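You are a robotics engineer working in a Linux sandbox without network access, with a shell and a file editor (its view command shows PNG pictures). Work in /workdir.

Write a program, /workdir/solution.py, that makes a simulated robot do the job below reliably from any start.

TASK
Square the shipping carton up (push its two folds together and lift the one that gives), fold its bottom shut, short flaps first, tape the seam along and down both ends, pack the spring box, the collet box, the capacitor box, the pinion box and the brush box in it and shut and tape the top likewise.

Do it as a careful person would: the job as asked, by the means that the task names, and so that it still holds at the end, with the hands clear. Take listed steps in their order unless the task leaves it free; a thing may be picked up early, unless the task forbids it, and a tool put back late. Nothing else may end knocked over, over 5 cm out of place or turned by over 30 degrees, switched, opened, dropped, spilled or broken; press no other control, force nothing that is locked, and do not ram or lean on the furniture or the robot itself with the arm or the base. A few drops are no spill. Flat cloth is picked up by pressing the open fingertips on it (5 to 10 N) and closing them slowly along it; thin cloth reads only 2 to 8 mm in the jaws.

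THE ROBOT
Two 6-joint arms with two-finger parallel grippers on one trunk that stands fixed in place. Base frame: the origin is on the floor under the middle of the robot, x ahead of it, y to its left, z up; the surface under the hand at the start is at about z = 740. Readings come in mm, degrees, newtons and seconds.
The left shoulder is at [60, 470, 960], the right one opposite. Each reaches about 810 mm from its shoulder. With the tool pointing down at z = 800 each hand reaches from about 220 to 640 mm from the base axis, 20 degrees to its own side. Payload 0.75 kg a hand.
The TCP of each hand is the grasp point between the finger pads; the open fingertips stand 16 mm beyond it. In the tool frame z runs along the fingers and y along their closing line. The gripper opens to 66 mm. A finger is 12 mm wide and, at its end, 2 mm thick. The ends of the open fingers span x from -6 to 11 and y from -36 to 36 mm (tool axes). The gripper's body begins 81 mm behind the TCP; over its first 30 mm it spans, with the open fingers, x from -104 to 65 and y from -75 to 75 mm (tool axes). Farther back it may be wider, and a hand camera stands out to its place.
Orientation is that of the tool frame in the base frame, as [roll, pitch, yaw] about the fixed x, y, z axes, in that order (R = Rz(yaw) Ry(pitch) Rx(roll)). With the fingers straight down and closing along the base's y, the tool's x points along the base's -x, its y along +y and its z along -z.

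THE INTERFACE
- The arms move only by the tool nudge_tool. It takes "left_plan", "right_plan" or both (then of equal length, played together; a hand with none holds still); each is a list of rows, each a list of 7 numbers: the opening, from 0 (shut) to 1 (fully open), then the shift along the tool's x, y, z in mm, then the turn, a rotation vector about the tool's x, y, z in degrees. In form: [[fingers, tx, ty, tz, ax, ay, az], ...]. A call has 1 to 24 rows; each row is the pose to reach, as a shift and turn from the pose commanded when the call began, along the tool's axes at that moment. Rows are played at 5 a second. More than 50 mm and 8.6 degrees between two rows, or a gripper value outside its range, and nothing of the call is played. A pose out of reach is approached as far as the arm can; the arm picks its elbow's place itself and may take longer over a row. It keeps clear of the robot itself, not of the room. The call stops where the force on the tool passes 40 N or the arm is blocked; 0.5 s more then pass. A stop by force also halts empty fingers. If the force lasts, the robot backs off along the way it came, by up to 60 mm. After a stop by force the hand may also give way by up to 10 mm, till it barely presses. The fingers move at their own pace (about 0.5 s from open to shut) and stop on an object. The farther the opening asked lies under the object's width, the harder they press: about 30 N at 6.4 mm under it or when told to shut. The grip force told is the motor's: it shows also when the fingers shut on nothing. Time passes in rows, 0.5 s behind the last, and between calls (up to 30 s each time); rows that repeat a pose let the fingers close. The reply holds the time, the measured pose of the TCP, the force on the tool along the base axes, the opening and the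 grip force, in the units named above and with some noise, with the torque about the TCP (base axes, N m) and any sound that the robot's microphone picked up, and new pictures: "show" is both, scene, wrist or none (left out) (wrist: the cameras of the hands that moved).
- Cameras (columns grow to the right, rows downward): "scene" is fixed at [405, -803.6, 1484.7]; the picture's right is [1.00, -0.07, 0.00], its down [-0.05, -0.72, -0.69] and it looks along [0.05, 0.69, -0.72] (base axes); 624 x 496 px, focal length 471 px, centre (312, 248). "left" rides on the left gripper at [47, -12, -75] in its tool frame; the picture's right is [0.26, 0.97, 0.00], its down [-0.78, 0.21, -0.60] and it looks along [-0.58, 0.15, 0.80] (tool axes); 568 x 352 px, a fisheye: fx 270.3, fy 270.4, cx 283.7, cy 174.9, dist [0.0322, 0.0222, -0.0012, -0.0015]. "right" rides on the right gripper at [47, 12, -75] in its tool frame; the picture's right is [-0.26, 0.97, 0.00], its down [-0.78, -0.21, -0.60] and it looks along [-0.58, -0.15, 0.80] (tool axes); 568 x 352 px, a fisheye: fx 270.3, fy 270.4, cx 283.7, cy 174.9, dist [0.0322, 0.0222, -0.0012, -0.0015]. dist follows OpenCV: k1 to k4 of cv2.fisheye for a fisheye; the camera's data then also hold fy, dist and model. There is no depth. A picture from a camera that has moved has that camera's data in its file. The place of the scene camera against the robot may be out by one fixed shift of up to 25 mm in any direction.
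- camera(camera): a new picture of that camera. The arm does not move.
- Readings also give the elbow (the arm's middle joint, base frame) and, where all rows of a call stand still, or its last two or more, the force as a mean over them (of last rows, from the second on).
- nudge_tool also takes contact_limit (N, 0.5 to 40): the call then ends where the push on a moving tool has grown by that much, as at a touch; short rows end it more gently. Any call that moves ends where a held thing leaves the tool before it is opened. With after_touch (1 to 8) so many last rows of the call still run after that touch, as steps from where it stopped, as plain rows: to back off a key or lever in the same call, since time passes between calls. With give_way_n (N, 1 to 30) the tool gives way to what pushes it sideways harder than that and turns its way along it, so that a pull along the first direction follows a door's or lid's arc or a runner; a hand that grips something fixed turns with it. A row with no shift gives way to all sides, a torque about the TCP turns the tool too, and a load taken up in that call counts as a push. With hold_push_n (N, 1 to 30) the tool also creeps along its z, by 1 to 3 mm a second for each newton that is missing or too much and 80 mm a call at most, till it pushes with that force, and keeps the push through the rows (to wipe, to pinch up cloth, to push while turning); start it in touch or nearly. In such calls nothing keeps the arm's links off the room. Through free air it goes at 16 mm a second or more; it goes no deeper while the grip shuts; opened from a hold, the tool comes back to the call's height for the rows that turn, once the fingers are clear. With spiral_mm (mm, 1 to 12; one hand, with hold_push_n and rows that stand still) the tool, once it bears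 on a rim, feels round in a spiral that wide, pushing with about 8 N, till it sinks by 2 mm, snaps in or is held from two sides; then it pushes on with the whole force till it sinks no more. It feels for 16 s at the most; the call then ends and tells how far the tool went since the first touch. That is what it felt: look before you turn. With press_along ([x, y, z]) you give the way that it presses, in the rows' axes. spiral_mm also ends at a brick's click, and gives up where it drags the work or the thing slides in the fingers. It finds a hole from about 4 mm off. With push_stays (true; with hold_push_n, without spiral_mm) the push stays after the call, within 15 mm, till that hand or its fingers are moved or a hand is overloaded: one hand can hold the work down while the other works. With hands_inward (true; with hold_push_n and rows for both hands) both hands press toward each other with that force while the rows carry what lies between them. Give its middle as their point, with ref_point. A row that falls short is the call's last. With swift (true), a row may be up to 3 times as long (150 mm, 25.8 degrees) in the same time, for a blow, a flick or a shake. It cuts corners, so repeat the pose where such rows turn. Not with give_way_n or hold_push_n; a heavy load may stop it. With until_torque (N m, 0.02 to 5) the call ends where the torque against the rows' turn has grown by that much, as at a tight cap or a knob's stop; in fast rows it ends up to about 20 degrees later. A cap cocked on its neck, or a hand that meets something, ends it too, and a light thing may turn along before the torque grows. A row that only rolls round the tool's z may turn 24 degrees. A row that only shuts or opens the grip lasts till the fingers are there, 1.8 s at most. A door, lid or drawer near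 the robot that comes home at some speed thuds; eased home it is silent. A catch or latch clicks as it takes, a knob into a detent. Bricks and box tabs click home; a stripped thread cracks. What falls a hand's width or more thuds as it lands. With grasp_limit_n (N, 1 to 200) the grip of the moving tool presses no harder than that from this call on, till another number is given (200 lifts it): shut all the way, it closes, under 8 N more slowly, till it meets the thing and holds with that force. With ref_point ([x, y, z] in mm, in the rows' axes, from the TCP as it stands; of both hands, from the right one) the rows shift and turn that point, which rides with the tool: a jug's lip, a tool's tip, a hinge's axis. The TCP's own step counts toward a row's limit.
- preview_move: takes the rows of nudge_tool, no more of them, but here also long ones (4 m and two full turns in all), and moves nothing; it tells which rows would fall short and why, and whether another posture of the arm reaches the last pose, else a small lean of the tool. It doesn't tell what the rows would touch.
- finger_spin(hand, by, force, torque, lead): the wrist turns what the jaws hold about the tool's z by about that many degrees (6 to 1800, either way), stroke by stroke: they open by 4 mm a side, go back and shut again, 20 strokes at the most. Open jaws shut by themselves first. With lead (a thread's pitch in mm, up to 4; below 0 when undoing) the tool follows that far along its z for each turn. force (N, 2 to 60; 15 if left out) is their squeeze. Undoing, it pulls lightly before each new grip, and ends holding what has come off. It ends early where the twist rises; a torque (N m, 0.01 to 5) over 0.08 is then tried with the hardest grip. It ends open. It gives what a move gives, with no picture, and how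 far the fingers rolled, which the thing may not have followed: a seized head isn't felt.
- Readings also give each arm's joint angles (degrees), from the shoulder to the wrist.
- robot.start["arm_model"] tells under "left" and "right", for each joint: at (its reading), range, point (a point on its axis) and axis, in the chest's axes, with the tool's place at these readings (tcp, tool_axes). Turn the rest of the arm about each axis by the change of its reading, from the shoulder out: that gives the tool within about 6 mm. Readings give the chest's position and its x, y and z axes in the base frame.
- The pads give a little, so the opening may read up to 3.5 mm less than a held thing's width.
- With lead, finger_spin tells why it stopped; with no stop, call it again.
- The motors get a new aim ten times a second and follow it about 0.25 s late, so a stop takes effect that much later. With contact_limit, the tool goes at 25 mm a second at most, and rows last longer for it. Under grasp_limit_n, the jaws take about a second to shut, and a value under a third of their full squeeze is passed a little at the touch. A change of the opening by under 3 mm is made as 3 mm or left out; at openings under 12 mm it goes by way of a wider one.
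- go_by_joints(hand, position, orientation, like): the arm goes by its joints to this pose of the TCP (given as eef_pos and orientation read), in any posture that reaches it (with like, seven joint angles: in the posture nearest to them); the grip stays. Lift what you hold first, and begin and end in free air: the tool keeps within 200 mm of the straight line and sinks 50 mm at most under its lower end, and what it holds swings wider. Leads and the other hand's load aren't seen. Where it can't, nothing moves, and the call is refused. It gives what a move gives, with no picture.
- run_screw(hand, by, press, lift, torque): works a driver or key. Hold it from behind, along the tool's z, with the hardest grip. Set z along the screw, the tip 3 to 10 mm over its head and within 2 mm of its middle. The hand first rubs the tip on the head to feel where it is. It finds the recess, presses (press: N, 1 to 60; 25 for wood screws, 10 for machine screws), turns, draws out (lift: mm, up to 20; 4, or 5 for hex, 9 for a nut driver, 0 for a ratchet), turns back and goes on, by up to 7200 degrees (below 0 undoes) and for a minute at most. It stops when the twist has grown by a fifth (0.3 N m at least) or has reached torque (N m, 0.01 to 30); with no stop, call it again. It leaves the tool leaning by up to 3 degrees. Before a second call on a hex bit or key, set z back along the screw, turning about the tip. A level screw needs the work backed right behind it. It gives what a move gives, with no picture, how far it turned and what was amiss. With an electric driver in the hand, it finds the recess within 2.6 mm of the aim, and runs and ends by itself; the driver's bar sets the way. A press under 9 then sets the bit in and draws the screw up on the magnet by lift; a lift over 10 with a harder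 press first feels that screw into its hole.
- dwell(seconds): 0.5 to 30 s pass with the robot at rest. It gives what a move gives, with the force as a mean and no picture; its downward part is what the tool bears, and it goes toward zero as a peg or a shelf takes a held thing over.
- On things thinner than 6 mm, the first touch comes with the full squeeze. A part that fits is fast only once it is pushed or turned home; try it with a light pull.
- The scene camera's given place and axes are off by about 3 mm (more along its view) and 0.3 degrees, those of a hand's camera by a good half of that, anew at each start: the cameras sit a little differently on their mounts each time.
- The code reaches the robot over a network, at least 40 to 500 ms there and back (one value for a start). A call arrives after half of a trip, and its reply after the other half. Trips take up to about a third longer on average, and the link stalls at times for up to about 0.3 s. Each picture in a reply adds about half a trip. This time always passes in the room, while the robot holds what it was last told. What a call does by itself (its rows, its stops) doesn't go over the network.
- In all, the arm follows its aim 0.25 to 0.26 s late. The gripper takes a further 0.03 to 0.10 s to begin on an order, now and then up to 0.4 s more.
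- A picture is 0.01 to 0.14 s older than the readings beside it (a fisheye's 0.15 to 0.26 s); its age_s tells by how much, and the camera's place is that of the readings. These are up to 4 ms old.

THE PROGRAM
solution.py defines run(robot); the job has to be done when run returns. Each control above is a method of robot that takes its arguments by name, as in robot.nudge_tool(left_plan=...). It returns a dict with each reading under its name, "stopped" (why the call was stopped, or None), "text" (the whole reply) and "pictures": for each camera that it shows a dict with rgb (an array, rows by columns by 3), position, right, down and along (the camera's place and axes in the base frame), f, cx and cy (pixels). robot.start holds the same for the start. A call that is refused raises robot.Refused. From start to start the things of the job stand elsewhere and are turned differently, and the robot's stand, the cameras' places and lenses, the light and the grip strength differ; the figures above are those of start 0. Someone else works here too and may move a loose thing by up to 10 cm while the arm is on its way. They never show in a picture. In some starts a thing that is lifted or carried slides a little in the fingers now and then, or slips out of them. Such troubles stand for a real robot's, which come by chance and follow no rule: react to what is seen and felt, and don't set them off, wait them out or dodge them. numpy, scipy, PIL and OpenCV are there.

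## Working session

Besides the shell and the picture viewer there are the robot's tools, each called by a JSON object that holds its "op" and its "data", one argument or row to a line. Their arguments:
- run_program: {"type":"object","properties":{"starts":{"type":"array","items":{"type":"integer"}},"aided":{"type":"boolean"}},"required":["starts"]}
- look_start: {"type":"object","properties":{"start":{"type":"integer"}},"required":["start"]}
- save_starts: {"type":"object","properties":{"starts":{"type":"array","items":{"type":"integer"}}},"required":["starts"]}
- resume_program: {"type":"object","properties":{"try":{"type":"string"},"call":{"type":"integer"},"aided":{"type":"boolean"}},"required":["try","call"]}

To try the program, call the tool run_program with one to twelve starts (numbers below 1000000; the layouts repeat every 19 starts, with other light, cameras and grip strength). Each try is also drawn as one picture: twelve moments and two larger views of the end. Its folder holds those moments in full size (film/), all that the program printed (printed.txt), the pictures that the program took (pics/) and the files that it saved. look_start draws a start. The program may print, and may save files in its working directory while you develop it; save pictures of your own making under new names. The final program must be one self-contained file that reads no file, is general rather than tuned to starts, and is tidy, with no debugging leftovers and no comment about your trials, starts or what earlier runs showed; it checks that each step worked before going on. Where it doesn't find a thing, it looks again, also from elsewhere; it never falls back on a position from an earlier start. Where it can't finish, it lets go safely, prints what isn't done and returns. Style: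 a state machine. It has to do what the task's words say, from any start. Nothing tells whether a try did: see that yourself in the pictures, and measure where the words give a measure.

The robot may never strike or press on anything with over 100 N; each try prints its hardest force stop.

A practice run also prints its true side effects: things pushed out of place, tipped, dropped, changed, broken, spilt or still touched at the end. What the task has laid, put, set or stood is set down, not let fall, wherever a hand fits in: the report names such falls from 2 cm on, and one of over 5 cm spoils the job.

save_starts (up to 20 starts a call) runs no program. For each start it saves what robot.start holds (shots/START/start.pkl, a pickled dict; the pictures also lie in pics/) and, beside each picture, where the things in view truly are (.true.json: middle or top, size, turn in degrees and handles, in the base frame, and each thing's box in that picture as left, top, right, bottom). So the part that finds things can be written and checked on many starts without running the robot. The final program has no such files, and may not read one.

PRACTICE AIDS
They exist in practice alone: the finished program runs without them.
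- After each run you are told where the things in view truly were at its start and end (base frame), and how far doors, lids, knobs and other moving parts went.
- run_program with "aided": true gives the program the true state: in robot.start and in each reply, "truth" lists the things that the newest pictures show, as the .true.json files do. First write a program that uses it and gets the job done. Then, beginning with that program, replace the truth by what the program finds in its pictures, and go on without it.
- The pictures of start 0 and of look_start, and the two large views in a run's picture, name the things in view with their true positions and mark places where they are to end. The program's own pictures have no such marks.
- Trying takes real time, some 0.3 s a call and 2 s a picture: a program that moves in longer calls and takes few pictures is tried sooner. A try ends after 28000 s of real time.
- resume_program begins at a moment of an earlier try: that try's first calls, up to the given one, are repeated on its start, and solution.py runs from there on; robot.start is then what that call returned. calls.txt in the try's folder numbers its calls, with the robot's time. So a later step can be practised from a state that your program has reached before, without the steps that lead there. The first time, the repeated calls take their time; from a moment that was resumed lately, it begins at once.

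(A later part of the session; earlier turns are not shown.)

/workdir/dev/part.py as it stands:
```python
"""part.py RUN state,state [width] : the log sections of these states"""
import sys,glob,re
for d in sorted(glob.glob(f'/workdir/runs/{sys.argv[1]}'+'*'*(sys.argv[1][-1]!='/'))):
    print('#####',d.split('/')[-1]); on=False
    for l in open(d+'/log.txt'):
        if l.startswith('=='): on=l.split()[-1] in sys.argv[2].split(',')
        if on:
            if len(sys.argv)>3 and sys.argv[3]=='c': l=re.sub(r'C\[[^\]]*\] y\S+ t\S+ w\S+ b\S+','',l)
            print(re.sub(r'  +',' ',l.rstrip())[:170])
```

```bash
cd /workdir && cat src/20_arms.py
```

```text
# ---------------------------------------------------------------- the arms

Goal = namedtuple("Goal", "pose grip push", defaults=(None, NO_PUSH))


class Arm:
    """Kinematics and state of one arm, with a model of its soft, sticky joints.

    Poses and joint angles are the true ones: the robot's readings plus the offsets that calibration has found.
    """

    UPPER, FORE, HAND, TIP, CRANK = 305.94, 300.0, 216.0, 16.0, 11.31
    LOW = np.array([-173, -102, 6, -173, -103, -173.0])
    HIGH = np.array([173, 68, 175, 173, 124, 173.0])
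    STRETCH = 601.0
    BENCH = Block(upright([-200, 0, 400], 0), np.array([390.0, 700, 435]))
    TABLE_TOP = Block(upright([600, 0, TABLE - 50], 0), np.array([400.0, 900, 50]))
    STIFFNESS = np.radians([85, 265, 227, 48, 70, 25])
    STRAIN = np.array([5.3, 9, 9, 9, 9, 9])
    FRICTION = np.array([0.30, 0.30, 0.45, 0.2, 0.17, 0.33])
    DRAG = np.array([0, 0.055, 0, 0, 0, 0])
    SAG = np.array([0, 0.19, 0.14, 1.4, 0.65, 0])
    FINGER_BALLS = np.array([[0, 30, -12, 12], [0, -30, -12, 12], [0, 35, -55, 26], [0, -35, -55, 26]], float)
    BODY_BALLS = np.array([[0, -56, -110, 21], [0, 56, -110, 21], [0, -28, -110, 24], [0, 28, -110, 24], [51, 0, -100, 17],
                           [-82, 0, -135, 27], [-45, 0, -135, 18], [0, 0, -145, 38], [0, 0, -216, 48]], float)
    HAND_BALLS = np.vstack([FINGER_BALLS, BODY_BALLS])

    def __init__(self, name, reply):
        self.name = name
        side = 1 if name == "left" else -1
        self.shoulder = np.array([60.0, 470.0 * side, 960.0])
        self.signs = np.array([-side, 1, 1, -side, 1, -side], float)
        self.offsets, self.base = np.zeros(6), np.zeros(3)
        self.read(reply)
        self.grip = 1.0
        self.load, self.contact = None, np.zeros(3)
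        self.cargo = np.zeros((0, 4))
        self.rest()

    def read(self, reply):
        tool = Rotation.from_euler("xyz", reply[self.name + "_orientation"], degrees=True).as_matrix()
        self.told = Pose(np.array(reply[self.name + "_eef_pos"], float), tool).back(-self.TIP)
        self.joints = np.delete(np.array(reply[self.name + "_joint angles"], float), 2) + self.offsets
        self.opening = reply[self.name + "_opening"]

    def as_told(self, joints):
        """The pose that the robot takes the hand to have at these true joint angles."""
        return self.forward(joints - self.offsets) - self.base

    @property
    def correction(self):
        """What turns the robot's idea of a pose near the hand into the true one."""
        return self.forward(self.joints) @ self.as_told(self.joints).inverse()

    @property
    def pose(self):
        return self.correction @ self.told

    def calibrate(self, offsets, base):
        """Adds to the joints' offsets and to the shift of the arm's base."""
        self.offsets, self.joints, self.aim = self.offsets + offsets, self.joints + offsets, self.aim + offsets
        self.base, self.shoulder = self.base + base, self.shoulder + base

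    def rest(self):
        """Takes the measured pose for the commanded one, as the robot does after a stop."""
        self.sent, self.aim, self.push = self.told, self.joints.copy(), NO_PUSH
        self.drift, self.trim, self.synced = np.zeros(6), np.zeros(6), False

    @property
    def target(self):
        return self.forward(self.aim)

    def chain(self, joints):
        """The hand's pose, and a point and the direction of every joint's axis."""
        q = joints * self.signs
        waist = turn(Z, q[0])
        elbow = self.shoulder + waist @ turn(Y, q[1] + self.CRANK) @ Z * self.UPPER
        fore = waist @ turn(Y, q[1] + q[2] - 90)
        wrist = elbow + fore[:, 0] * self.FORE
        twisted = fore @ turn(X, q[3])
        bent = twisted @ turn(Y, q[4])
        hand = Pose(wrist + bent[:, 0] * self.HAND, bent @ turn(X, q[5]) @ turn(Y, 90))
        points = np.array([self.shoulder, self.shoulder, elbow, wrist, wrist, wrist])
        ways = np.array([Z, waist[:, 1], waist[:, 1], fore[:, 0], twisted[:, 1], bent[:, 0]])
        return hand, points, ways * self.signs[:, None]

    def forward(self, joints):
        return self.chain(joints)[0]

    def slack(self, pose):
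        """How much farther out the wrist could be; the shoulder's range shortens a low reach."""
        wrist = pose.back(self.HAND).p - self.shoulder
        rise = 90 - self.CRANK - self.HIGH[1] + 0.5 - azimuth([norm(wrist[:2]), wrist[2]])
        return min(self.STRETCH, (self.UPPER + self.FORE) * cos(max(rise, 0))) - norm(wrist)

    def postures(self, pose):
        """Both sets of joint angles that give a pose, whatever the joints' ranges."""
        wrist = pose.back(self.HAND).p - self.shoulder
        span = min(norm(wrist), self.UPPER + self.FORE - 0.5)
        rise = np.degrees(np.arccos((self.UPPER ** 2 + span ** 2 - self.FORE ** 2) / (2 * self.UPPER * span)))
        knee = np.degrees(np.arccos((self.UPPER ** 2 + self.FORE ** 2 - span ** 2) / (2 * self.UPPER * self.FORE)))
        arm = [azimuth(wrist), azimuth([wrist[2], norm(wrist[:2])]) - rise - self.CRANK, 180 - knee + self.CRANK]
        m = (turn(Z, arm[0]) @ turn(Y, arm[1] + arm[2] - 90)).T @ pose.R @ turn(Y, -90)
        twist, roll = azimuth([-m[2, 0], m[1, 0]]), azimuth([m[0, 2], m[0, 1]])
        bend = np.degrees(np.arccos(np.clip(m[0, 0], -1, 1)))
        return [np.array(arm + wrist_joints) * self.signs
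                for wrist_joints in ([twist, bend, roll], [wrap(twist + 180), -bend, wrap(roll + 180)])]

    def margin(self, joints):
        return float(min((joints - self.offsets - self.LOW).min(), (self.HIGH + self.offsets - joints).min()))

    def within_reach(self, pose):
        """The pose, leant toward the shoulder as far as the arm's length demands."""
        axis = np.cross(pose.R[:, 2], pose.p - self.shoulder)
        for lean in range(70):
            leant = pose.turned(unit(axis), lean) if lean else pose
            if self.slack(leant) >= 0:
                return leant
        raise Unreachable(f"the {self.name} arm is too short")

    def solve(self, pose, near=None):
        """Joint angles for a pose: those nearest to `near`, or those with the wrist bent forward."""
        options = self.postures(self.within_reach(pose))
        joints = options[0] if near is None else min(options, key=lambda q: np.abs(q - near).sum())
        if self.margin(joints) < -12:
            raise Unreachable(f"the {self.name} arm's joints end before {np.round(joints)}")
        return np.clip(joints, self.LOW + self.offsets, self.HIGH + self.offsets)

    def room(self, poses, blocks):
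        """How far the hand's body keeps from blocks."""
        centres = np.array([pose.at(self.BODY_BALLS[:, :3]) for pose in poses])
        return min((gap(block, centres) - self.BODY_BALLS[:, 3]).min() for block in blocks)

    def ease(self, poses, blocks=()):
        """How far the arm keeps from its limits and from blocks along a way, and the joint angles to begin with."""
        way = poses[:1]
        for pose in poses[1:]:
            count = int(max(way[-1].angle_to(pose) / 12, norm(pose.p - way[-1].p) / 50)) + 1
            way += [way[-1].toward(pose, (i + 1) / count) for i in range(count)]
        spare = min(10 + min(self.slack(pose) for pose in way) / 3, 2 * self.room(way, [self.BENCH, self.TABLE_TOP, *blocks]))
        options = [self.postures(self.within_reach(pose)) for pose in way]
        results = []
        for first in options[0]:
            joints, worst = first, spare
            for pair in options:
                after = min(pair, key=lambda q: np.abs(q - joints).sum())
                worst = min(worst, self.margin(after) + 8, abs(after[4]) - 10, (70 - np.abs(after - joints).max()) / 1.5)
                joints = after
            results.append((min(worst, 25) - (first[4] < 0), first))
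        return max(results, key=lambda result: result[0])

    def torques(self, joints, place, force):
        """Joint torques (N m) that a force at a place makes."""
        _, points, ways = self.chain(joints)
        return np.einsum("ij,ij->i", np.cross(place - points, force), ways) / 1000

    def command(self, joints, push):
        """The pose to command so that the arm comes to these joint angles and pushes with this force."""
        hand, points, ways = self.chain(joints)
        weights = [((points[2] + points[3]) / 2, 8.8, 3), (hand.back(156).p, 7.8, 6), ((points[1] + points[2]) / 2, 7.8, 2)]
        gravity = sum(self.torques(joints, place, -weight * Z) * (np.arange(6) < count) for place, weight, count in weights)
        effort = self.torques(joints, hand.at(self.contact), push)
        if self.load is not None:
            effort = effort + self.torques(joints, hand.at(self.load[1]), self.load[0] * Z)
        friction = (self.FRICTION + self.DRAG * np.abs(gravity)) * self.drift
        strain = np.clip(effort / self.STIFFNESS, -self.STRAIN, self.STRAIN)
        return self.as_told(joints - self.SAG * gravity + strain + friction + self.trim)

    def balls(self, joints, laden=True):
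        """Spheres (x, y, z, radius) that enclose the hand, what it holds and the arm."""
        hand, points, _ = self.chain(joints)
        local = np.vstack([self.HAND_BALLS, self.cargo]) if laden else self.HAND_BALLS
        links = np.vstack([np.linspace(points[1], points[2], 5)[2:-1], np.linspace(points[2], points[3], 6)[:-1]])
        return np.vstack([np.column_stack([hand.at(local[:, :3]), local[:, 3]]), np.column_stack([links, np.full(len(links), 48)])])


class Rig:
    """Moves both arms."""

    READY = np.array([5, -25, 105, 0, 85, 0.0])

    def __init__(self, robot):
        self.robot = robot
        self.left, self.right = self.arms = Arm("left", robot.start), Arm("right", robot.start)
        self.obstacles = lambda: []
        self.rips = 0

    def call(self, control, **arguments):
        reply = getattr(self.robot, control)(**arguments)
        if "left_eef_pos" in reply:
            for arm in self.arms:
                arm.read(reply)
        self.rips += sum(line.count("rip") for line in reply["text"].splitlines() if line.startswith("heard"))
        return reply

    def halt(self, reason):
        for arm in self.arms:
            arm.rest()
        raise Blocked(reason)

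    def wait(self, seconds):
        self.call("dwell", seconds=seconds)

    def play(self, tracks, **options):
        """Runs tracks {arm: [(joints, grip, push), ...]} of equal length."""
        rows = {arm: [] for arm in tracks}
        for knots in zip(*tracks.values()):
            steps = {}
            for arm, (joints, grip, push) in zip(tracks, knots):
                arm.drift = np.clip(arm.drift + (joints - arm.aim) / 0.2, -1, 1)
                arm.aim, arm.grip, arm.push = joints, min(grip, 1.0), push
                steps[arm] = (rows[arm][-1][0] if rows[arm] else arm.sent), arm.command(joints, push)
            parts = max(int(max(norm(a.back(Arm.TIP).p - b.back(Arm.TIP).p) / 46, a.angle_to(b) / 8.3)) + 1
                        for a, b in steps.values())
            for arm, (a, b) in steps.items():
                rows[arm] += [(a.toward(b, (i + 1) / parts), arm.grip) for i in range(parts)]
        count = len(next(iter(rows.values())))
        chunk = -(-count // -(-count // 24))
        for first in range(0, count, chunk):
            plans = {}
            for arm in tracks:
                origin = arm.sent.back(Arm.TIP)
                part = rows[arm][first:first + chunk]
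                plans[arm.name + "_plan"] = [[float(v) for v in (grip, *origin.local(pose.back(Arm.TIP).p),
                                                                 *to_vector(origin.R.T @ pose.R))] for pose, grip in part]
                arm.sent = part[-1][0]
            reply = self.call("nudge_tool", **plans, **options)
            if reply["stopped"] or "would meet" in reply["text"].replace("would meet the robot's body", ""):
                self.halt(reply["stopped"] or "the arms would meet")
            if "out of reach" in reply["text"]:
                for arm in tracks:
                    arm.synced = False

    def move(self, ways, step=25.0, sweep=6.0, **options):
        """Takes hands along straight lines through {arm: goal or goals}, `step` mm and `sweep` degrees a row."""
        ways = {arm: [g if isinstance(g, Goal) else Goal(g) for g in (way if isinstance(way, list) else [way])]
                for arm, way in ways.items()}
        legs = max(len(way) for way in ways.values())
        last = {arm: Goal(arm.target, arm.grip, arm.push) for arm in ways}
        tracks = {arm: [] for arm in ways}
        for leg in range(legs):
            goals = {arm: way[min(leg, len(way) - 1)] for arm, way in ways.items()}
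            goals = {arm: Goal(arm.within_reach(g.pose), last[arm].grip if g.grip is None else g.grip, g.push)
                     for arm, g in goals.items()}
            count = max(int(max(norm(g.pose.p - last[arm].pose.p) / step, g.pose.angle_to(last[arm].pose) / sweep,
                                norm(g.push - last[arm].push) / 4)) + 1 for arm, g in goals.items())
            shares = list(np.arange(1, count + 1) / count)
            if leg == legs - 1:
                shares[-1:] = [1 - 0.4 / count, 1 - 0.1 / count, 1]
            for arm, goal in goals.items():
                for share in shares:
                    near = tracks[arm][-1][0] if tracks[arm] else arm.aim
                    joints = arm.solve(last[arm].pose.toward(goal.pose, share), near)
                    if np.abs(joints - near).max() > 100:
                        raise Unreachable(f"the {arm.name} wrist would have to flip")
                    tracks[arm].append((joints, goal.grip, last[arm].push + share * (goal.push - last[arm].push)))
            last = goals
        self.play(tracks, **options)

    def insist(self, stages, most):
        """Takes hands through stages {arm: goal}; a hand that falls behind pushes up to `most` harder than its goal says."""
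        extra = dict.fromkeys(stages[0], 0.0)
        for goals in stages:
            for _ in range(3):
                self.move({arm: goal._replace(push=goal.push + extra[arm] * unit(goal.push)) for arm, goal in goals.items()}, step=8)
                lags = {arm: (arm.target.p - arm.pose.p) @ unit(goal.push) for arm, goal in goals.items()}
                self.note(np.array(list(extra.values())))
                extra = {arm: np.clip(extra[arm] + 0.2 * lag, -2, most) for arm, lag in lags.items()}
                if max(lags.values()) < 6:
                    break

    def jaws(self, grips, rows=4, **options):
        self.play({arm: [(arm.aim, grip, arm.push)] * rows for arm, grip in grips.items()}, **options)

    def settle(self, arms, tolerance=2.0, rounds=3):
        """Makes up for what the joints' friction has left of the way; for hands in free air."""
        for _ in range(rounds):
            astray = [arm for arm in arms if norm(arm.pose.p - arm.target.p) > tolerance]
            if not astray:
                return
            for arm in astray:
                levers = np.array([arm.torques(arm.aim, arm.pose.p, force)[:3] for force in np.eye(3)]) * np.radians(1000)
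                error = np.r_[np.linalg.solve(levers.T @ levers + 0.3 * np.eye(3), levers.T @ (arm.target.p - arm.pose.p)), 0, 0, 0]
                error[np.abs(error) < 0.05] = 0
                onward = error * arm.drift > 0.5 * np.abs(error)
                arm.trim = np.clip(arm.trim + np.where(onward, error, 0.3 * error), -1.5, 1.5)
                arm.drift = np.where(error != 0, np.sign(error), arm.drift)
            self.play({arm: [(arm.aim, arm.grip, arm.push)] * 2 for arm in astray})

    def sync(self, arm, joints):
        """Goes to nearby joint angles by an absolute order, after which the commanded pose is known again."""
        arm.drift, arm.trim = np.sign(joints - arm.aim), np.zeros(6)
        pose = arm.command(joints, NO_PUSH)
        try:
            reply = self.call("go_by_joints", hand=arm.name, position=pose.back(Arm.TIP).p.tolist(),
                              orientation=Rotation.from_matrix(pose.R).as_euler("xyz", degrees=True).tolist(),
                              like=np.insert(joints - arm.offsets, 2, 0).tolist())
        except self.robot.Refused:
            return
        if reply["stopped"]:
            self.halt(reply["stopped"])
        arm.sent, arm.aim, arm.push, arm.synced = pose, joints, NO_PUSH, True

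    def clearance(self, arm, joints, blocks):
        """How far the arm keeps from the table, the other arm and each block."""
        balls = arm.balls(joints)
        other = self.arms[arm is self.left]
        theirs = other.balls(other.aim)
        gaps = [balls[:, 2] - TABLE - 45 - balls[:, 3],
                (np.linalg.norm(balls[:, None, :3] - theirs[:, :3], axis=2) - theirs[:, 3]).min(1) - balls[:, 3]]
        gaps += [gap(block, balls[:, :3]) - balls[:, 3] for block in blocks + [arm.BENCH]]
        return np.array([values.min() for values in gaps])

    def route(self, arm, joints):
        """Joint angles to pass on the way to `joints` so as to keep clear of everything."""
        def raised(q, height):
            pose = arm.forward(q) + height * Z
            try:
                return [arm.solve(pose, q)] if height else []
            except Unreachable:
                return []

        def worst(stops):
            samples = [a + (b - a) * share for a, b in zip(stops, stops[1:])
                       for share in np.linspace(0, 1, int(np.abs(b - a).max() / 6) + 2)]
            return min((self.clearance(arm, q, blocks) - enough).min() for q in samples)

        blocks = self.obstacles()
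        enough = np.minimum(np.minimum(self.clearance(arm, arm.aim, blocks), self.clearance(arm, joints, blocks)) - 3, 25)
        best, most = None, -np.inf
        for middle, height in itertools.product(([], [self.READY]), (0, 60, 130, 220)):
            stops = [arm.aim] + raised(arm.aim, height) + middle + raised(joints, height) + [joints]
            room = worst(stops)
            if room > most:
                best, most = stops, room
            if room >= 0:
                break
        return best

    def travel(self, arm, goal, grip=None, near=None, pace=7.0):
        """Takes a hand through free air to a pose or to joint angles."""
        joints = arm.solve(goal, near) if isinstance(goal, Pose) else goal
        stops = self.route(arm, joints)
        arm.trim = np.zeros(6)
        for a, b in zip(stops, stops[1:]):
            if a[4] * b[4] < 0:
                if grip not in (None, arm.grip):
                    self.jaws({arm: grip})
                self.sync(arm, b)
                continue
            count = int(1.5 * (np.abs(b - a) * [1.8, 1.8, 1.6, 0.8, 1, 0.7]).max() / pace) + 2
            shares = (1 - cos(np.arange(1, count + 1) * 180 / count)) / 2
            self.play({arm: [(a + (b - a) * share, arm.grip if grip is None else grip, NO_PUSH) for share in shares]})
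        if not arm.synced or np.abs(arm.joints - joints).max() > 8 or norm(arm.pose.p - arm.target.p) > 18:
            self.sync(arm, joints)
        if np.abs(arm.joints - joints).max() > 8:
            raise Blocked(f"the {arm.name} arm did not get there")

    def begin(self, arm, ways, grip=None, avoid=(), enough=25):
        """Takes a hand to the start of the easiest of {choice: poses}, earlier ones winning ties; gives the choice."""
        rated = {choice: arm.ease(poses, avoid) for choice, poses in ways.items()}
        choice = max(rated, key=lambda c: min(rated[c][0], enough))
        if rated[choice][0] < -8:
            raise Unreachable(f"the {arm.name} arm finds no way to do that there")
        self.travel(arm, ways[choice][0], grip, near=rated[choice][1])
        return choice
```

```bash
cd /workdir && sed -n 1,470p src/40_job.py
```

```text
# ---------------------------------------------------------------- the job

def pinch(flap, along, height, lean, facing):
    """The hand that takes a flap by its faces, leaning in the flap's plane."""
    return flap @ Pose(np.array([along, 0, height]), axes(-Z * cos(lean) - X * sin(lean), facing * X))


def leaning(place, toward, lean, front=-Z):
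    """The hand whose wrist leans from the vertical toward a level direction, with its camera toward `front`."""
    return Pose(place, axes(-Z * cos(lean) - toward * sin(lean), front))


def peering(place, target, roll=0.0):
    """The hand whose camera looks at a target from a place."""
    sight = unit(np.subtract(target, place))
    attitude = axes(sight, -sight * [1, 1, 0]) @ turn(Z, roll) @ turn(Y, 22)
    return Pose(place + attitude @ [-47, 0, 91], attitude)


def astray(thing, other, distance, angle):
    return norm(thing.pose.p - other.pose.p) > distance or thing.pose.angle_to(other.pose) > angle


class Job:
    """The state machine. A state does one step; `decide` names the next from what has been seen and felt since."""

    WORK, WORK_YAW = np.array([445.0, -160.0]), -45.0
    PARKED = np.array([-25, -45, 120, 0, 85, 0.0])
    TRIES = {"clear": 14, "pack": 8, "seek": 8, "place": 7}

    def __init__(self, robot):
        self.rig = Rig(robot)
        self.left, self.right = self.rig.arms
        self.sides = {self.left: -1, self.right: 1}
        self.eyes = Eyes(self.rig)
        self.rig.obstacles = lambda: self.clutter() + (self.carton.blocks() if self.carton else [])
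        self.carton, self.guesses, self.places = None, [], []
        self.gun = self.gun_home = self.gun_hold = None
        self.boxes, self.packed, self.held = {}, set(), None
        self.taped, self.fresh_tape, self.seam_shift = 0, False, np.zeros(3)
        self.tries = Counter()

    def run(self):
        while state := self.decide():
            name = state.__name__
            self.tries[name] += 1
            if self.tries[name] > self.TRIES.get(name, 5):
                return self.give_up(name)
            self.note(state)
            try:
                state()
            except (Setback, ValueError, self.rig.robot.Refused) as setback:
                print(f"{name}: {setback}")
                self.tries["reach"] += isinstance(setback, Unreachable)
                self.retreat()
        self.park(*self.rig.arms)
        print("The carton is packed, shut and taped.")

    def decide(self):
        if self.carton is None:
            return self.survey
        if self.held:
            return self.put_back
        if self.gun_hold is not None:
            return self.tape if not self.guesses and self.next_step() == self.tape else self.put_gun
        if self.guesses:
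            return self.inspect
        if self.gun is None or len(self.boxes) + len(self.packed) < len(BOXES):
            return self.seek
        step = self.next_step()
        return self.take_gun if step == self.tape or astray(self.gun, self.gun_home, 35, 20) else step

    def next_step(self):
        """What the carton needs next."""
        carton = self.carton
        short, long = min(carton.bends[0:4:2]), min(carton.bends[1:4:2])
        if self.taped == 2:
            return None
        if carton.lying and carton.shear < 14:
            if any(map(self.in_the_way, self.boxes.items())):
                return self.clear
            return self.slide if carton.shear < 6 and astray(carton, self.at_opening(), 22, 7) else self.open_up
        if self.taped == 1 and not carton.has_bottom:
            return self.swing if astray(carton, self.at_turning(), 25, 10) else self.turn_over
        if self.fresh_tape and not carton.lying:
            return self.check_tape
        leeway = np.array((25, 10) if long > 40 else (35, 14)) / (1 + self.tries["reach"])
        if carton.lying or astray(carton, self.at_work(), *leeway):
            return self.place
        if carton.shear < 81:
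            return self.square_up
        if long > 40:
            return self.tape
        if self.taped and self.boxes:
            return self.splay if max(carton.bends[1:4:2]) > -35 else self.pack
        if short > 80 or max(carton.bends[1:4:2]) > 25:
            return self.fold_long
        return self.crease_short if short < 18 else self.fold_short

    def retreat(self):
        """Stops pushing, lets go of the carton and takes the free hands away; notes a load that is gone."""
        rig = self.rig
        laden = [arm for arm in rig.arms if len(arm.cargo)]
        low = [arm for arm in rig.arms if arm.pose.p[2] < TABLE + 230 and arm not in laden]
        if low:
            with suppress(Setback, rig.robot.Refused):
                rig.move({arm: arm.pose for arm in low})
                rig.jaws({arm: (arm.opening + 14) / 66 for arm in low})
                rig.move({arm: [arm.pose.back(30), arm.pose.back(30) + 110 * Z] for arm in low}, step=15)
        for arm in laden:
            with suppress(Setback, rig.robot.Refused):
                rig.move({arm: arm.pose + np.clip(TABLE + 330 - arm.pose.p[2], 0, 110) * Z}, step=15)
            if arm.opening < 12:
                if self.gun_hold is not None:
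                    self.gun = None
                    self.hold_gun(None)
                self.held, arm.cargo = None, np.zeros((0, 4))
        for arm in [arm for arm in rig.arms[::-1] if not len(arm.cargo)]:
            with suppress(Setback, rig.robot.Refused):
                self.park(arm)

    def give_up(self, name):
        for step in [self.put_back] * bool(self.held) + [self.put_gun] * (self.gun_hold is not None) + [self.retreat]:
            with suppress(Setback, self.rig.robot.Refused):
                step()
        undone = ["the bottom is not shut and taped"] * (self.taped < 1) + [f"the {n} box is not packed" for n in BOXES if n not in self.packed]
        undone += ["the top is not shut and taped"] * (self.taped < 2) or ["the tape gun is not back in its place"]
        print(f"Giving up at '{name}':", "; ".join(undone) + ".")

    def clutter(self, but=None):
        """The loose things on the table."""
        blocks = [box.blocks()[0] for name, box in self.boxes.items() if name != but]
        return blocks + (self.gun.bulk() if self.gun and self.gun_hold is None and but != "gun" else [])

    def covers(self):
        """What may hide the carton: the loose things, and the tape gun in the hand."""
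        return self.clutter() + ([] if self.gun_hold is None else Gun(self.right.pose @ self.gun_hold.inverse()).bulk())

    def park(self, *arms):
        for arm in arms:
            self.rig.travel(arm, self.PARKED, grip=1.0)

    def at_work(self, yaw=WORK_YAW):
        """The carton standing at the work place."""
        height = Carton.ON_BOTTOM if self.carton.has_bottom else Carton.ON_FLAPS
        return self.carton.moved(upright([*self.WORK, TABLE + height], yaw))

    def at_opening(self):
        """The flat carton at the nearest place where both hands reach its folds, clear of the tape gun."""
        flat = self.carton
        place = np.clip(flat.pose.p, [435, -185, 0], [455, -110, 1000])
        pose = Pose(place, flat.pose.R).turned(Z, np.clip(flat.yaw, -97, -85) - flat.yaw)
        while pose.p[1] < -70 and min(gap(block, pose.at([275, 0, 0])) for block in self.gun.bulk()) < 55:
            pose = pose + 5 * Y
        return flat.moved(pose)

    def at_turning(self):
        return self.carton.moved(self.at_work(-70).pose + 20 * Y)

    # ---- looking

    LOOKOUTS = {"left": [(380, 260, 1100), (400, 150, 1120), (450, 260, 1100), (300, 100, 1150)],
                "right": [(190, -270, 1130), (200, -150, 1150), (150, -400, 1150), (400, -450, 1120)]}
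    TOUR = {"left": [((250, 50, 1200), (500, 0), -90), ((350, 350, 1150), (450, 50), -90),
                     ((400, 125, 1200), (350, 0), 180), ((450, 125, 1150), (500, 300), -90)],
            "right": [((300, -375, 1150), (600, -400), 90), ((330, -250, 1150), (445, -160), 0),
                      ((400, -600, 1200), (650, -450), 90), ((400, -600, 1200), (400, -550), 0)]}
    CALIBRATION = [(400, 150, 1120, 0), (300, 100, 1000, 50), (300, 100, 1000, -50), (430, 60, 1050, 110), (430, 60, 1050, -110)]

    def peer(self, arm, place, target, roll=0.0):
        self.rig.begin(arm, {0: [arm.within_reach(peering(np.array(place, float), target, roll))]}, 1.0)

    def survey(self):
        """Finds the flat carton, and the errors of cameras and arms from how the hands see it."""
        rig, eyes, again = self.rig, self.eyes, self.tries["survey"] - 1
        for arm in rig.arms:
            rig.travel(arm, self.PARKED + [-20 * (again % 3), 0, -15 * (again % 2), 0, 0, 0], grip=1.0)
        scene, = eyes.views("scene")
        eyes.balance([scene], ())
        flat = Carton(upright([460, -220, TABLE + 6.6], -80) @ Pose(np.zeros(3), turn(X, 90)), 2.0, (0.0,) * 8)
        carton, share = eyes.locate([scene], "carton", flat, radius=240, turns=range(-48, 49, 8))
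        if share < eyes.FAINT:
            raise Setback("the flat carton is not in sight")
        eyes.balance([scene], carton.blocks())
        shots = {arm: [] for arm in rig.arms}
        for arm, side in self.sides.items():
            for x, y, z, roll in self.CALIBRATION:
                self.peer(arm, (x, -125 - side * (y + 125), z + 15 * again), carton.pose.p + 50 * Y * (side < 0), roll)
                shots[arm].append((arm.joints, eyes.views(arm.name)[0]))
            self.park(arm)
        if astray(eyes.locate(eyes.views("scene"), "carton", carton)[0], carton, 6, 2):
            raise Setback("the carton has moved")
        self.carton = eyes.calibrate(scene, carton, shots)

    def seek(self):
        """Looks for the tape gun and the boxes whose places are not known, each time from elsewhere."""
        self.park(*self.rig.arms)
        views = self.eyes.views("scene")
        for arm in self.rig.arms:
            place, target, roll = self.TOUR[arm.name][(self.tries["seek"] - 1) % 4]
            self.peer(arm, place, (*target, TABLE), roll)
        views += self.eyes.views("left", "right")
        if self.gun is None:
            gun, share = self.eyes.find(views, "gun", [Gun(upright([0, 0, TABLE + Gun.ON_SIDE], 0))], self.rig.obstacles())
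            if share < self.eyes.FAINT:
                raise Setback("the tape gun is not in sight")
            self.gun, self.gun_home = gun, self.gun_home or gun
        for name in [name for name in BOXES if name not in self.boxes and name not in self.packed]:
            if self.inside(views, name):
                self.packed.add(name)
                continue
            box, share = self.eyes.find(views, name, Box.shapes(name), self.rig.obstacles())
            if share >= self.eyes.FAINT:
                self.boxes[name] = box
        if len(self.boxes) + len(self.packed) < len(BOXES):
            raise Setback("a box is not in sight")
        if len(self.places) < 100:
            self.places = self.eyes.free_places(views, self.rig.obstacles())
        del self.tries["seek"]

    def inside(self, views, name):
        """Whether the views show a box in the open carton."""
        room = Block(self.carton.pose, np.array([Carton.LENGTH, Carton.WIDTH, Carton.HEIGHT]) / 2)
        return self.carton.has_bottom and not self.carton.lying and any(gap(room, place) < 0 for place in spots(views, name, TABLE + 35))

    def inspect(self):
        """Looks at the carton with all three cameras, from lookouts that leave the scene camera's sight free."""
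        corners = np.array([self.carton.corner(*signs) for signs in itertools.product((1, -1), repeat=2)])
        sight = np.linspace(corners, self.eyes.scene_place, 20).reshape(-1, 3)
        for arm in self.rig.arms:
            def hiding(place):
                balls = arm.balls(arm.ease([peering(np.array(place, float), self.carton.pose.p)])[1])
                return (np.linalg.norm(sight[:, None] - balls[:, :3], axis=2) < balls[:, 3] + 15).any(1).sum()

            places = sorted(self.LOOKOUTS[arm.name], key=hiding)
            self.peer(arm, places[(self.tries["inspect"] - 1) % len(places)], self.carton.pose.p)
        carton, share = self.eyes.carton(self.eyes.views("scene", "left", "right"), self.guesses, self.clutter())
        if share < self.eyes.FAINT:
            raise Setback("the carton is not in sight")
        self.carton, self.guesses = carton, []
        del self.tries["inspect"]

    def confirm(self, *arms):
        """Looks whether the carton is still in its place, just before the hands touch it."""
        views = self.eyes.views("scene", *[arm.name for arm in arms])
        carton, share = self.eyes.locate(views, "carton", self.carton, self.covers())
        if share >= self.eyes.FAINT and not astray(carton, self.carton, 14, 6):
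            return
        self.tries["doubt"] += share < self.eyes.PLAIN
        if share >= self.eyes.PLAIN or self.tries["doubt"] < 4:
            self.expect(carton)
            self.done()
            raise Setback("the carton is not as it was")

    def expect(self, *outcomes):
        """Notes how the carton may be after the step that begins now, the intended way first."""
        self.guesses = [*outcomes, self.carton]

    def done(self):
        """Takes the carton to be as intended till it is looked at."""
        self.carton = self.guesses[0]

    def feel_flap(self, *arms):
        if not all(0.8 < arm.opening < 10 for arm in arms):
            raise Setback("the fingers have missed the flap")

    # ---- the boxes

    # In the order of packing: along, across, the hand's lean and heading. The tall boxes keep out of the short flaps' way.
    SLOTS = {"pinion": (0, -45, 10, 270), "spring": (-69, -32, 19, 180), "brush": (70, -32, 19, 0),
             "collet": (-30, 35, -11, 270), "capacitor": (31, 36, -11, 270)}

    def box_grips(self, name, box, packing):
        """The grips that fit a box, the plainer ones first; to pack it, the hand has to lean clear of the short flaps."""
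        quarters = [q for q in (0, 2, 1, 3) if box.size[1 - q % 2] <= (box.size[1] if packing else 56)]
        if packing:
            return [(quarter, self.SLOTS[name][2]) for quarter in quarters]
        grips = [*itertools.product(quarters, (0, 12, -12, 24, -24, 35, -35), (0, 12, -12), [0]),
                 *itertools.product(quarters, (0, 12, -12), [0], (8, -8, 16, -16))]
        return sorted(grips, key=lambda grip: np.abs(grip[1:]) @ [1, 2, 4] + 3 * box.size[1 - grip[0] % 2])

    def rate_grip(self, arm, box, grip, blocks):
        """How easily a hand takes a box that lies so among blocks, or sets it down there."""
        hand = box.pose @ box.grip(*grip)
        reach = 3 + 0.7 * arm.slack(hand)
        if reach < 0:
            return reach
        spread = min(box.size[1 - grip[0] % 2] + 24, 66) / 2
        fingers = hand.at([[x * (6 + 0.4 * back), y * (spread + 3 + 0.3 * back), -back]
                           for x in (-1, 0, 1) for y in (-1, 1) for back in (0, 15, 30, 60)])
        room = 3 * min(gap(block, fingers).min() for block in blocks)
        return room if room < 0 else min(reach, room, arm.ease([hand + 70 * Z, hand], blocks)[0], 12)

    def best_grip(self, arm, name, box, packing=False, blocks=None):
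        best, blocks = (-np.inf, None), blocks or self.clutter(but=name) + self.carton.blocks()
        for grip in self.box_grips(name, box, packing):
            best = max(best, (self.rate_grip(arm, box, grip, blocks), grip), key=lambda pair: pair[0])
            if best[0] >= 12:
                break
        return best

    def spot(self, arm, name, guess):
        """Finds a box on the table with the camera of the hand above it, and notes its place."""
        self.boxes.pop(name, None)
        views, covers = self.eyes.views(arm.name), self.rig.obstacles()
        found = self.eyes.locate(views, name, guess, covers, 42)
        if found[1] < self.eyes.PLAIN:
            found = max(found, self.eyes.find(views, name, [guess], covers), key=lambda result: result[1])
        if found[1] < self.eyes.FAINT + 0.1 - 0.07 * self.tries["lost", name]:
            self.tries["lost", name] += 1
            raise Setback(f"the {name} box is not where it was")
        self.boxes[name] = found[0]
        return found[0]

    def pick(self, arm, name, grip):
        """Takes a box off the table; gives the hand's pose in the box's frame."""
        rig, known = self.rig, self.boxes[name]
        hand, width = known.pose @ known.grip(*grip), known.size[1 - grip[0] % 2]
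        rig.begin(arm, {0: [hand.back(85), hand + 28 * Z, hand]}, (width + 24) / 66)
        box = self.spot(arm, name, known)
        if astray(box, known, 25, 20):
            raise Setback(f"the {name} box has moved")
        del self.boxes[name]
        hand, hold = box.pose @ box.grip(*grip), box.grip(*grip[:2])
        rig.move({arm: hand + 28 * Z})
        rig.settle([arm])
        rig.move({arm: hand}, step=10)
        rig.jaws({arm: 0.0})
        self.note(("picked", name, grip))
        if abs(arm.opening + 1.5 - width) > 5:
            raise Setback(f"the fingers have missed the {name} box")
        self.held, arm.cargo = (arm, name, box, hold), np.array([[*hold.inverse().p, 42]])
        rig.move({arm: hand + 80 * Z}, step=15)
        return hold

    def set_down(self, hand, height):
        """Lowers the held box till it stands, lets go and rises by a height."""
        rig, arm = self.rig, self.held[0]
        rig.move({arm: hand + 22 * Z}, step=18)
        rig.settle([arm])
        if arm.opening < 12:
            raise Setback("the box has slipped out")
        rig.move({arm: Goal(hand, push=-2 * Z)}, step=6)
        self.note(("down", self.held[1]))
        rig.jaws({arm: (arm.opening + 11) / 66}, 3)
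        self.held, arm.cargo = None, np.zeros((0, 4))
        rig.move({arm: hand + height * Z}, step=18)

    def put_back(self, place=None):
        """Sets the held box on the table, by default where it was taken from."""
        arm, name, box, hold = self.held
        box = place or box
        self.rig.begin(arm, {0: [box.pose @ hold + 80 * Z, box.pose @ hold]})
        self.set_down(box.pose @ hold, 45)
        self.rig.move({arm: (box.pose @ hold).back(85)})
        self.spot(arm, name, box)
        self.park(arm)

    def shift_box(self, name, wish, radius, wanted):
        """Moves a box, by whichever arm can, to the free place nearest to a wished one where it is wanted."""
        box, blocks = self.boxes[name], self.clutter(but=name) + self.carton.blocks()
        places = [np.r_[place[:2], box.pose.p[2]] for place in self.places if norm(place[:2] - wish) < radius]
        places = [place for place in places if min(gap(block, place) for block in blocks) > norm(box.size[:2]) / 2 + 12]
        places.sort(key=lambda place: norm(place[:2] - wish))
        for arm in self.rig.arms:
            rating, grip = self.best_grip(arm, name, box)
            for place, yaw in itertools.product(places if rating > 0 else [], range(0, 360, 20)):
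                moved = box.moved(upright(place, yaw))
                if self.rate_grip(arm, moved, grip[:2], blocks) > 6 and wanted(moved):
                    self.park(self.rig.arms[arm is self.left])
                    self.pick(arm, name, grip)
                    self.put_back(moved)
                    return True
        return False

    def in_the_way(self, item, margin=0):
        """Whether a box lies where the carton or a hand needs room, or could not be fetched later."""
        (name, box), flat = item, self.at_opening()
        opened = Carton(upright([*self.WORK, TABLE + Carton.ON_BOTTOM], self.WORK_YAW), 90.0, (0, -55, 0, -55) + (90,) * 4)
        zones = [Block(upright([*self.WORK, TABLE], -55), np.array([185.0, 125, 60])),
                 Block(upright(flat.corner(-1, -1), flat.yaw), np.array([85.0, 45, 60])),
                 Block(upright(flat.pose.at([0, 0, 50]), flat.yaw), np.array([195.0, 190, 60])),
                 Block(upright(self.carton.pose.p, self.carton.yaw), np.array([195.0, 135, 60]))]
        return min(gap(zone, box.footprint()).min() for zone in zones) < margin or \
            self.best_grip(self.left, name, box, blocks=opened.blocks())[0] < 1 + margin / 5

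    def clear(self):
        """Moves a box that is in the way to the left."""
        boxes = sorted(filter(self.in_the_way, self.boxes.items()), key=lambda item: -item[1].pose.p[1])
        for margin, (name, _) in itertools.product((28, 10), boxes):
            if self.shift_box(name, [420, 260], 330, lambda box: not self.in_the_way((name, box), margin)):
                return
        raise Setback("a box cannot be moved out of the way")

    def pack(self):
        """Packs the next box with the right hand, or has it moved to where that hand can take it."""
        for name in [name for name in self.SLOTS if name in self.boxes]:
            rating, grip = self.best_grip(self.right, name, self.boxes[name], True)
            if rating > 3:
                return self.stow(name, grip)
            if self.shift_box(name, self.WORK + [-75, 215], 90, lambda box: self.best_grip(self.right, name, box, True)[0] > 9):
                return
        raise Setback("no box can be passed to the right hand")

    def stow(self, name, grip):
        """Sets a box in its slot. The hand tilts and comes down from the middle, to keep clear of the walls."""
        rig, arm, (along, across, _, facing) = self.rig, self.right, self.SLOTS[name]
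        floor = -Carton.ON_BOTTOM + Carton.BOARD * (1 + (abs(along) > 0))
        inward = turn(Y, -7 * np.sign(along)) if facing % 180 else turn(X, 7 * np.sign(across))
        slot = Pose(np.array([along, across, floor + self.boxes[name].size[2] / 2 + 3]), inward @ turn(Z, facing - 90 * grip[0]))
        self.park(self.left)
        hand = self.carton.pose @ slot @ self.pick(arm, name, grip)
        above = hand + self.carton.pose.R @ [-0.1 * along, -0.25 * across, 180]
        rig.begin(arm, {0: [above, hand]})
        self.confirm(arm)
        self.expect()
        rig.settle([arm])
        self.set_down(hand, 180)
        if self.inside(self.eyes.views(arm.name), name):
            self.packed.add(name)
            del self.tries["pack"]

    # ---- the carton

    def slide(self):
        """Drags the flat carton under the fingertips to where it is opened; from afar, first with the right hand alone."""
        rig, carton, target, arms = self.rig, self.carton, self.at_opening(), self.rig.arms
        if norm(carton.pose.at([-130, 0, 30]) - self.left.shoulder) > 715:
            target, arms = carton.moved(Pose(target.pose.p + 12 * Y, carton.pose.R)), [self.right]

        def hand(arm, stage, choice):
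            (lean, facing), place = choice, stage.pose.at([130 * self.sides[arm] * (len(arms) - 1), 5, 30])
            return leaning(place, unit((arm.shoulder - place) * [1, 1, 0]), lean, facing * Z)

        choices = list(itertools.product((10, 20, 28, 35), (-1, 1)))
        self.park(*[arm for arm in rig.arms if arm not in arms])
        chosen = {arm: rig.begin(arm, {c: [hand(arm, carton, c) + 70 * Z, hand(arm, carton, c), hand(arm, target, c)] for c in choices},
                                 0.0 if len(arms) > 1 else 1.0, self.clutter(), enough=15) for arm in arms}
        self.confirm(*arms)
        self.expect(target)
        rig.move({arm: hand(arm, carton, chosen[arm]) + 20 * Z for arm in arms})
        rig.move({arm: Goal(hand(arm, carton, chosen[arm]), push=-5 * Z) for arm in arms}, step=8)
        self.note(list(chosen.values()))
        goals = {arm: hand(arm, target, chosen[arm]) for arm in arms}
        rig.move({arm: Goal(goal, push=2 * unit(goal.p - arm.target.p + 0.1) - 5 * Z) for arm, goal in goals.items()}, step=10)
        self.note("dragged")
        rig.move({arm: [arm.pose + 10 * Z, arm.pose + 70 * Z] for arm in arms}, step=15)
        self.done()

    def open_up(self):
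        """Pushes the flat carton's folds together and lifts the right one, between the fingertips, till the short walls stand."""
        rig, left, right, carton = self.rig, self.left, self.right, self.carton
        along, _, front = carton.pose.R.T
        again, raised = self.tries["open_up"] - 1, max(carton.shear, 2)
        openings = {left: 3.0, right: 14.0 - 3 * (again % 2)}

        def nail(arm, place):
            """The hand whose inner fingertip is at a place."""
            outward = self.sides[arm] * along
            return leaning(place + (openings[arm] / 2 + 2) * (outward * cos(30) - Z * sin(30)), outward, 30, front)

        def squeeze(poses, force, weight):
            return {arm: Goal(pose, push=-force * self.sides[arm] * along - weight * (arm is left or raised < 4) * Z)
                    for arm, pose in poses.items()}

        def span():
            return along @ (right.pose.p - left.pose.p)
```

```bash
cd /workdir && cat src/15_things.py && python dev/part.py 103_start37/ square_up,place | cut -c1-200 | head -50; cat dev/v.py | head -70
```

```text
# ---------------------------------------------------------------- the things

class Carton(namedtuple("Carton", "pose shear bends")):
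    """A tube of four walls with a flap at either end of each.

    The pose is that of the tube's middle, with x along the long walls and z toward the flaps that are worked on.
    The shear is the angle from the long walls to the short ones. Walls count from the short one at +x round z;
    the bends are those of their flaps at +z, then at -z, inward from the wall's plane.
    """

    LENGTH, WIDTH, HEIGHT, FLAP, BOARD = 220.0, 150.0, 97.0, 75.0, 4.0
    ON_FLAPS, ON_BOTTOM = 124.0, 50.5
    FAR, LEFT, NEAR, RIGHT = range(4)

    def corner(self, end, side):
        return self.pose.at(end * self.LENGTH / 2 * X + side * self.WIDTH / 2 * heading(self.shear))

    def width(self, wall):
        return self.LENGTH if wall % 2 else self.WIDTH

    def wall(self, wall):
        """The frame in the middle of a wall: y points outward, z as the carton's."""
        outward = heading([self.shear - 90, 90, self.shear + 90, 270][wall])
        middle = (1 if wall < 2 else -1) * (self.WIDTH / 2 * heading(self.shear) if wall % 2 else self.LENGTH / 2 * X)
        return self.pose @ Pose(middle + outward * self.BOARD / 2, axes(Z, np.cross(outward, Z)))

    def flap(self, flap, bend=None):
        """The frame in the middle of a flap's crease: y points outward, z to the free edge."""
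        bend = self.bends[flap] if bend is None else bend
        end = turn(Y, 0 if flap < 4 else 180)
        crease = self.HEIGHT / 2 - (0 if flap % 2 else self.BOARD)
        return self.wall(flap % 4) @ Pose(end @ Z * crease, end @ turn(X, bend))

    def bent(self, flaps, bend):
        return self._replace(bends=tuple(bend if i in flaps else old for i, old in enumerate(self.bends)))

    def moved(self, pose):
        return self._replace(pose=pose)

    def sheared(self, shear):
        """The carton at another shear, with its right wall where it is."""
        other = self._replace(shear=float(shear))
        return other.moved(other.pose + self.wall(self.RIGHT).p - other.wall(self.RIGHT).p)

    @property
    def yaw(self):
        return azimuth(self.pose.R[:, 0])

    @property
    def lid(self):
        """The frame in the middle of the shut flaps' outer face."""
        return self.pose.back(-self.HEIGHT / 2 - self.BOARD / 2)

    @property
    def lying(self):
        return abs(self.pose.R[2, 2]) < 0.5

    @property
    def has_bottom(self):
        return bool(self.bends[5] == 90)

    def settled(self):
        """The carton lowered or raised onto the table."""
        lowest = min(block.pose.p[2] - np.abs(block.pose.R[2]) @ block.half for block in self.blocks()[:4 if self.lying else 12])
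        return self.moved(self.pose + (TABLE - lowest) * Z)

    def blocks(self):
        walls = [Block(self.wall(i), np.array([self.width(i), self.BOARD, self.HEIGHT]) / 2) for i in range(4)]
        return walls + [Block(self.flap(i).back(-self.FLAP / 2), np.array([self.width(i % 4) - 6, self.BOARD, self.FLAP]) / 2)
                        for i in range(8)]


class Box(namedtuple("Box", "pose size")):
    """A small box; its z axis is the one that points up."""

    @staticmethod
    def shapes(name):
        """A box on the table: lying flat, on its side and on end."""
        sizes = [np.array(BOXES[name], float)[order] for order in ([0, 1, 2], [0, 2, 1], [1, 2, 0])]
        return [Box(upright([0, 0, TABLE + size[2] / 2], 0), size) for size in sizes]

    def moved(self, pose):
        return self._replace(pose=pose)

    def blocks(self):
        return [Block(self.pose, self.size / 2)]

    def footprint(self):
        return self.pose.at(np.array([[1, 1, 0], [1, -1, 0], [-1, 1, 0], [-1, -1, 0]]) * self.size / 2)

    def grip(self, quarter, lean, skew=0, tilt=0):
        """A hand's pose in the box's frame; the wrist leans away from the camera's side. The jaws' squeeze undoes skew and tilt."""
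        place = np.array([-min(max(lean - 5, 0), 10) * (quarter % 2 == 0), 0, self.size[2] / 2 - 13])
        return upright(np.zeros(3), 90 * quarter + skew) @ Pose(place, turn(X, tilt) @ axes(X * sin(lean) - Z * cos(lean), X))


class Gun(namedtuple("Gun", "pose")):
    """The tape gun, in a frame whose x runs from the handle to the roller and whose z is along the roller."""

    ON_SIDE, WEIGHT = 29.0, 5.0
    ROLLER, ROLLER_RADIUS = np.array([141.5, -50.5, 0]), 12.0
    BALLS = np.array([[42, 8, 0, 58], [130, -45, 0, 32], [-40, -17, 0, 25], [-130, -17, 0, 25]], float)

    def moved(self, pose):
        return self._replace(pose=pose)

    def blocks(self):
        """The coloured parts: the handle, and the roll as eight slices."""
        roll = [Block(self.pose @ upright([37, 11, 2], 22.5 * i), np.array([51.0, 10.1, 24])) for i in range(8)]
        return [Block(self.pose @ upright([-89.5, -15.5, 1], 0), np.array([64.0, 10, 18]))] + roll

    @staticmethod
    def grip(slope):
        """The hand's pose in the gun's frame."""
        return Pose(np.array([-50.0, -17, -10]), axes(X * cos(slope) - Z * sin(slope), X))

    def bulk(self):
        return self.blocks()[:1] + [Block(self.pose @ upright([60, 0, 0], 0), np.array([94.0, 63, 29]))]


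BOXES = {"spring": (60, 40, 26), "collet": (70, 42, 30), "capacitor": (66, 46, 32), "pinion": (50, 50, 36),
         "brush": (56, 36, 24)}
##### 
== #104 t=258 r=166 place
 locate 0.94 d[-4 -1 0] y0 w1 b4/2/3/3 C[459 -44 818] y-91 t0 w79 b-0/0/0/0
#109 (1, 45, -20, -55, 1) r[0 0 5]o66
#110 around r[0 2 3]o66
#112 pinched r[ 2 -3 1]o2 C[414 -40 868] y-91 t32 w74 b-0/-13/0/0
#113 carried r[ 2 -1 6]o2 C[ 450 -151 872] y-44 t7 w73 b-0/-5/0/0
 carton 0.96 d[-1 -1 0] y-0 w0 b0/0/-1/0 C[ 444 -156 864] y-44 t0 w73 b-0/-8/0/0
== #122 t=304 r=199 square_up
square_up: the right arm finds no way to do that there
== #128 t=331 r=211 square_up
square_up: the right arm finds no way to do that there
== #134 t=352 r=221 square_up
square_up: the right arm finds no way to do that there
== #140 t=373 r=231 square_up
square_up: the right arm finds no way to do that there
== #146 t=393 r=241 square_up
square_up: the right arm finds no way to do that there
Giving up at 'square_up': the bottom is not shut and taped; the spring box is not packed; the collet box is not packed; the capacitor box is not packed; the pinion box is
end r=252 cpu=11
"""offline vision helpers"""
import sys,glob,pickle,json,time
exec(compile(''.join(open(f).read() for f in sorted(glob.glob('/workdir/src/*.py'))),'src','exec'))
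np.set_printoptions(suppress=True, precision=1, linewidth=200)
def truth(s):
    T={}
    for c in('scene','left','right'):
        for t in json.load(open(f'/workdir/shots/{s}/pics/000_{c}.true.json'))['things']: T[t['name']]=t
    return T
def overlay(view,rgb,things,s=2,covers=()):
    im=cv2.resize(np.ascontiguousarray(rgb[:,:,::-1]),None,fx=s,fy=s,interpolation=cv2.INTER_CUBIC)
    m=cv2.resize(view.clear,None,fx=s,fy=s,interpolation=cv2.INTER_NEAREST)<0.5
    im[m]=im[m]*0.8+np.array([35,0,20])
    for kind,thing in things:
        e=edges_in(view,kind,thing.blocks(),covers)
        ok=contrasts(view,kind,e,2).max(1)>0.3
        for p,o,k in zip(e.pixel,e.outline,ok):
            cv2.circle(im,(((p+0.5)*s-0.5)*16).astype(int),18,((0,255,0) if o else (255,160,0)) if k else ((0,0,255) if o else (255,0,255)),-1,cv2.LINE_AA,4)
    return im
I=upright(np.zeros(3),0)
def sheet(ims,cols,name='/tmp/m.png',scale=1.0):
    h,w=max(i.shape[0] for i in ims),max(i.shape[1] for i in ims)
    ims=[cv2.copyMakeBorder(i,0,h-i.shape[0],0,w-i.shape[1],cv2.BORDER_CONSTANT) for i in ims]
    while len(ims)%cols: ims.append(ims[0]*0)
    o=np.vstack([np.hstack(ims[i:i+cols]) for i in range(0,len(ims),cols)])
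    cv2.imwrite(name,cv2.resize(o,None,fx=scale,fy=scale,interpolation=cv2.INTER_AREA))
class Plain(namedtuple('Plain','pose half')):
    def blocks(s): return [Block(s.pose,s.half)]
def flat_truth(T):
    t=T['shipping carton']; R=axes(-turn(Z,t['yaw'])@Y,heading(t['yaw']))
    return Carton(Pose(np.array(t['centre'])+R@[75,4.6,0],R),2.0,(0.0,)*8)
h=open('/workdir/dev/harness.py').read(); exec(h[h.index('def true_carton'):h.index('class Dev')])
def unplain(v):
    if isinstance(v,tuple) and v and isinstance(v[0],str): return globals()[v[0]](*[unplain(u) for u in v[1:]])
    if isinstance(v,dict): return {k:unplain(u) for k,u in v.items()}
    return [unplain(u) for u in v] if isinstance(v,list) else v
class Rec: pass
def load(f):
    r=Rec(); r.__dict__=pickle.load(open(f,'rb')); r.n=int(f[-8:-4]); r.name=f.split('/')[-2]+':%d'%r.n
    for k in('carton','guesses','boxes','gun','gun_hold','scene'): setattr(r,k,unplain(getattr(r,k)))
    r.arms=[Arm(n,r.last) for n in('left','right')]
    for a,c in zip(r.arms,r.calib): a.calibrate(*c)
    r.E=Eyes.__new__(Eyes); r.E.arms={a.name:a for a in r.arms}; r.views=[]
    for n,p in r.pics.items():
        p['rgb']=cv2.imdecode(np.frombuffer(p['rgb'],np.uint8),1)[:,:,::-1]
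        v=View(n,p,r.scene if n=='scene' else r.E.arms[n].correction,r.arms); v.table=r.table[n]; v.rgb=p['rgb']; r.views.append(v)
    r.covers=[b.blocks()[0] for b in r.boxes.values()]+(r.gun.bulk() if r.gun and r.gun_hold is None else [])
    def true(e=None):
        c=true_carton(r.truth,e or (r.guesses or [r.carton])[0]); return c.moved(c.pose+r.gauge)
    r.true=true
    return r
def recs(run,caller=None,state=None):
    for f in sorted(glob.glob(f'/workdir/runs/{run}*/rec_*.pkl')):
        d=pickle.load(open(f,'rb'))
        if (caller is None or d.get('caller') in caller.split(',')) and (state is None or d.get('state') in state.split(',')): yield load(f)
def rec(run,n): return load(glob.glob(f'/workdir/runs/{run}*/rec_{n:04d}.pkl')[0])
class Loader(pickle.Unpickler):
    def find_class(s, m, n): return globals()[n] if n in globals() and not m.startswith(('numpy', 'scipy', 'builtins', 'collections')) else super().find_class(m, n)
def ck(f):
    job,g=Loader(open(glob.glob('/workdir/runs/'+f)[0],'rb')).load(); job.rig.obstacles=lambda: job.clutter() + (job.carton.blocks() if job.carton else []); return job
def why(arm,poses,blocks=()):
    way=poses[:1]
    for pose in poses[1:]:
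        count = int(max(way[-1].angle_to(pose) / 12, norm(pose.p - way[-1].p) / 50)) + 1
        way += [way[-1].toward(pose, (i + 1) / count) for i in range(count)]
    e,q=arm.ease(poses,blocks); Q=[]
    for p in way:
        q=min(arm.postures(arm.within_reach(p)),key=lambda a:np.abs(a-q).sum()); Q.append(q)
    Q=np.array(Q)
    return f"ease {e:.0f} slack {min(arm.slack(p) for p in way):.0f} room {arm.room(way,[arm.BENCH,arm.TABLE_TOP,*blocks]):.0f} margin {min(arm.margin(q) for q in Q):.0f} lo {Q.min(0).round()} hi {Q.max(0).round()}"
```

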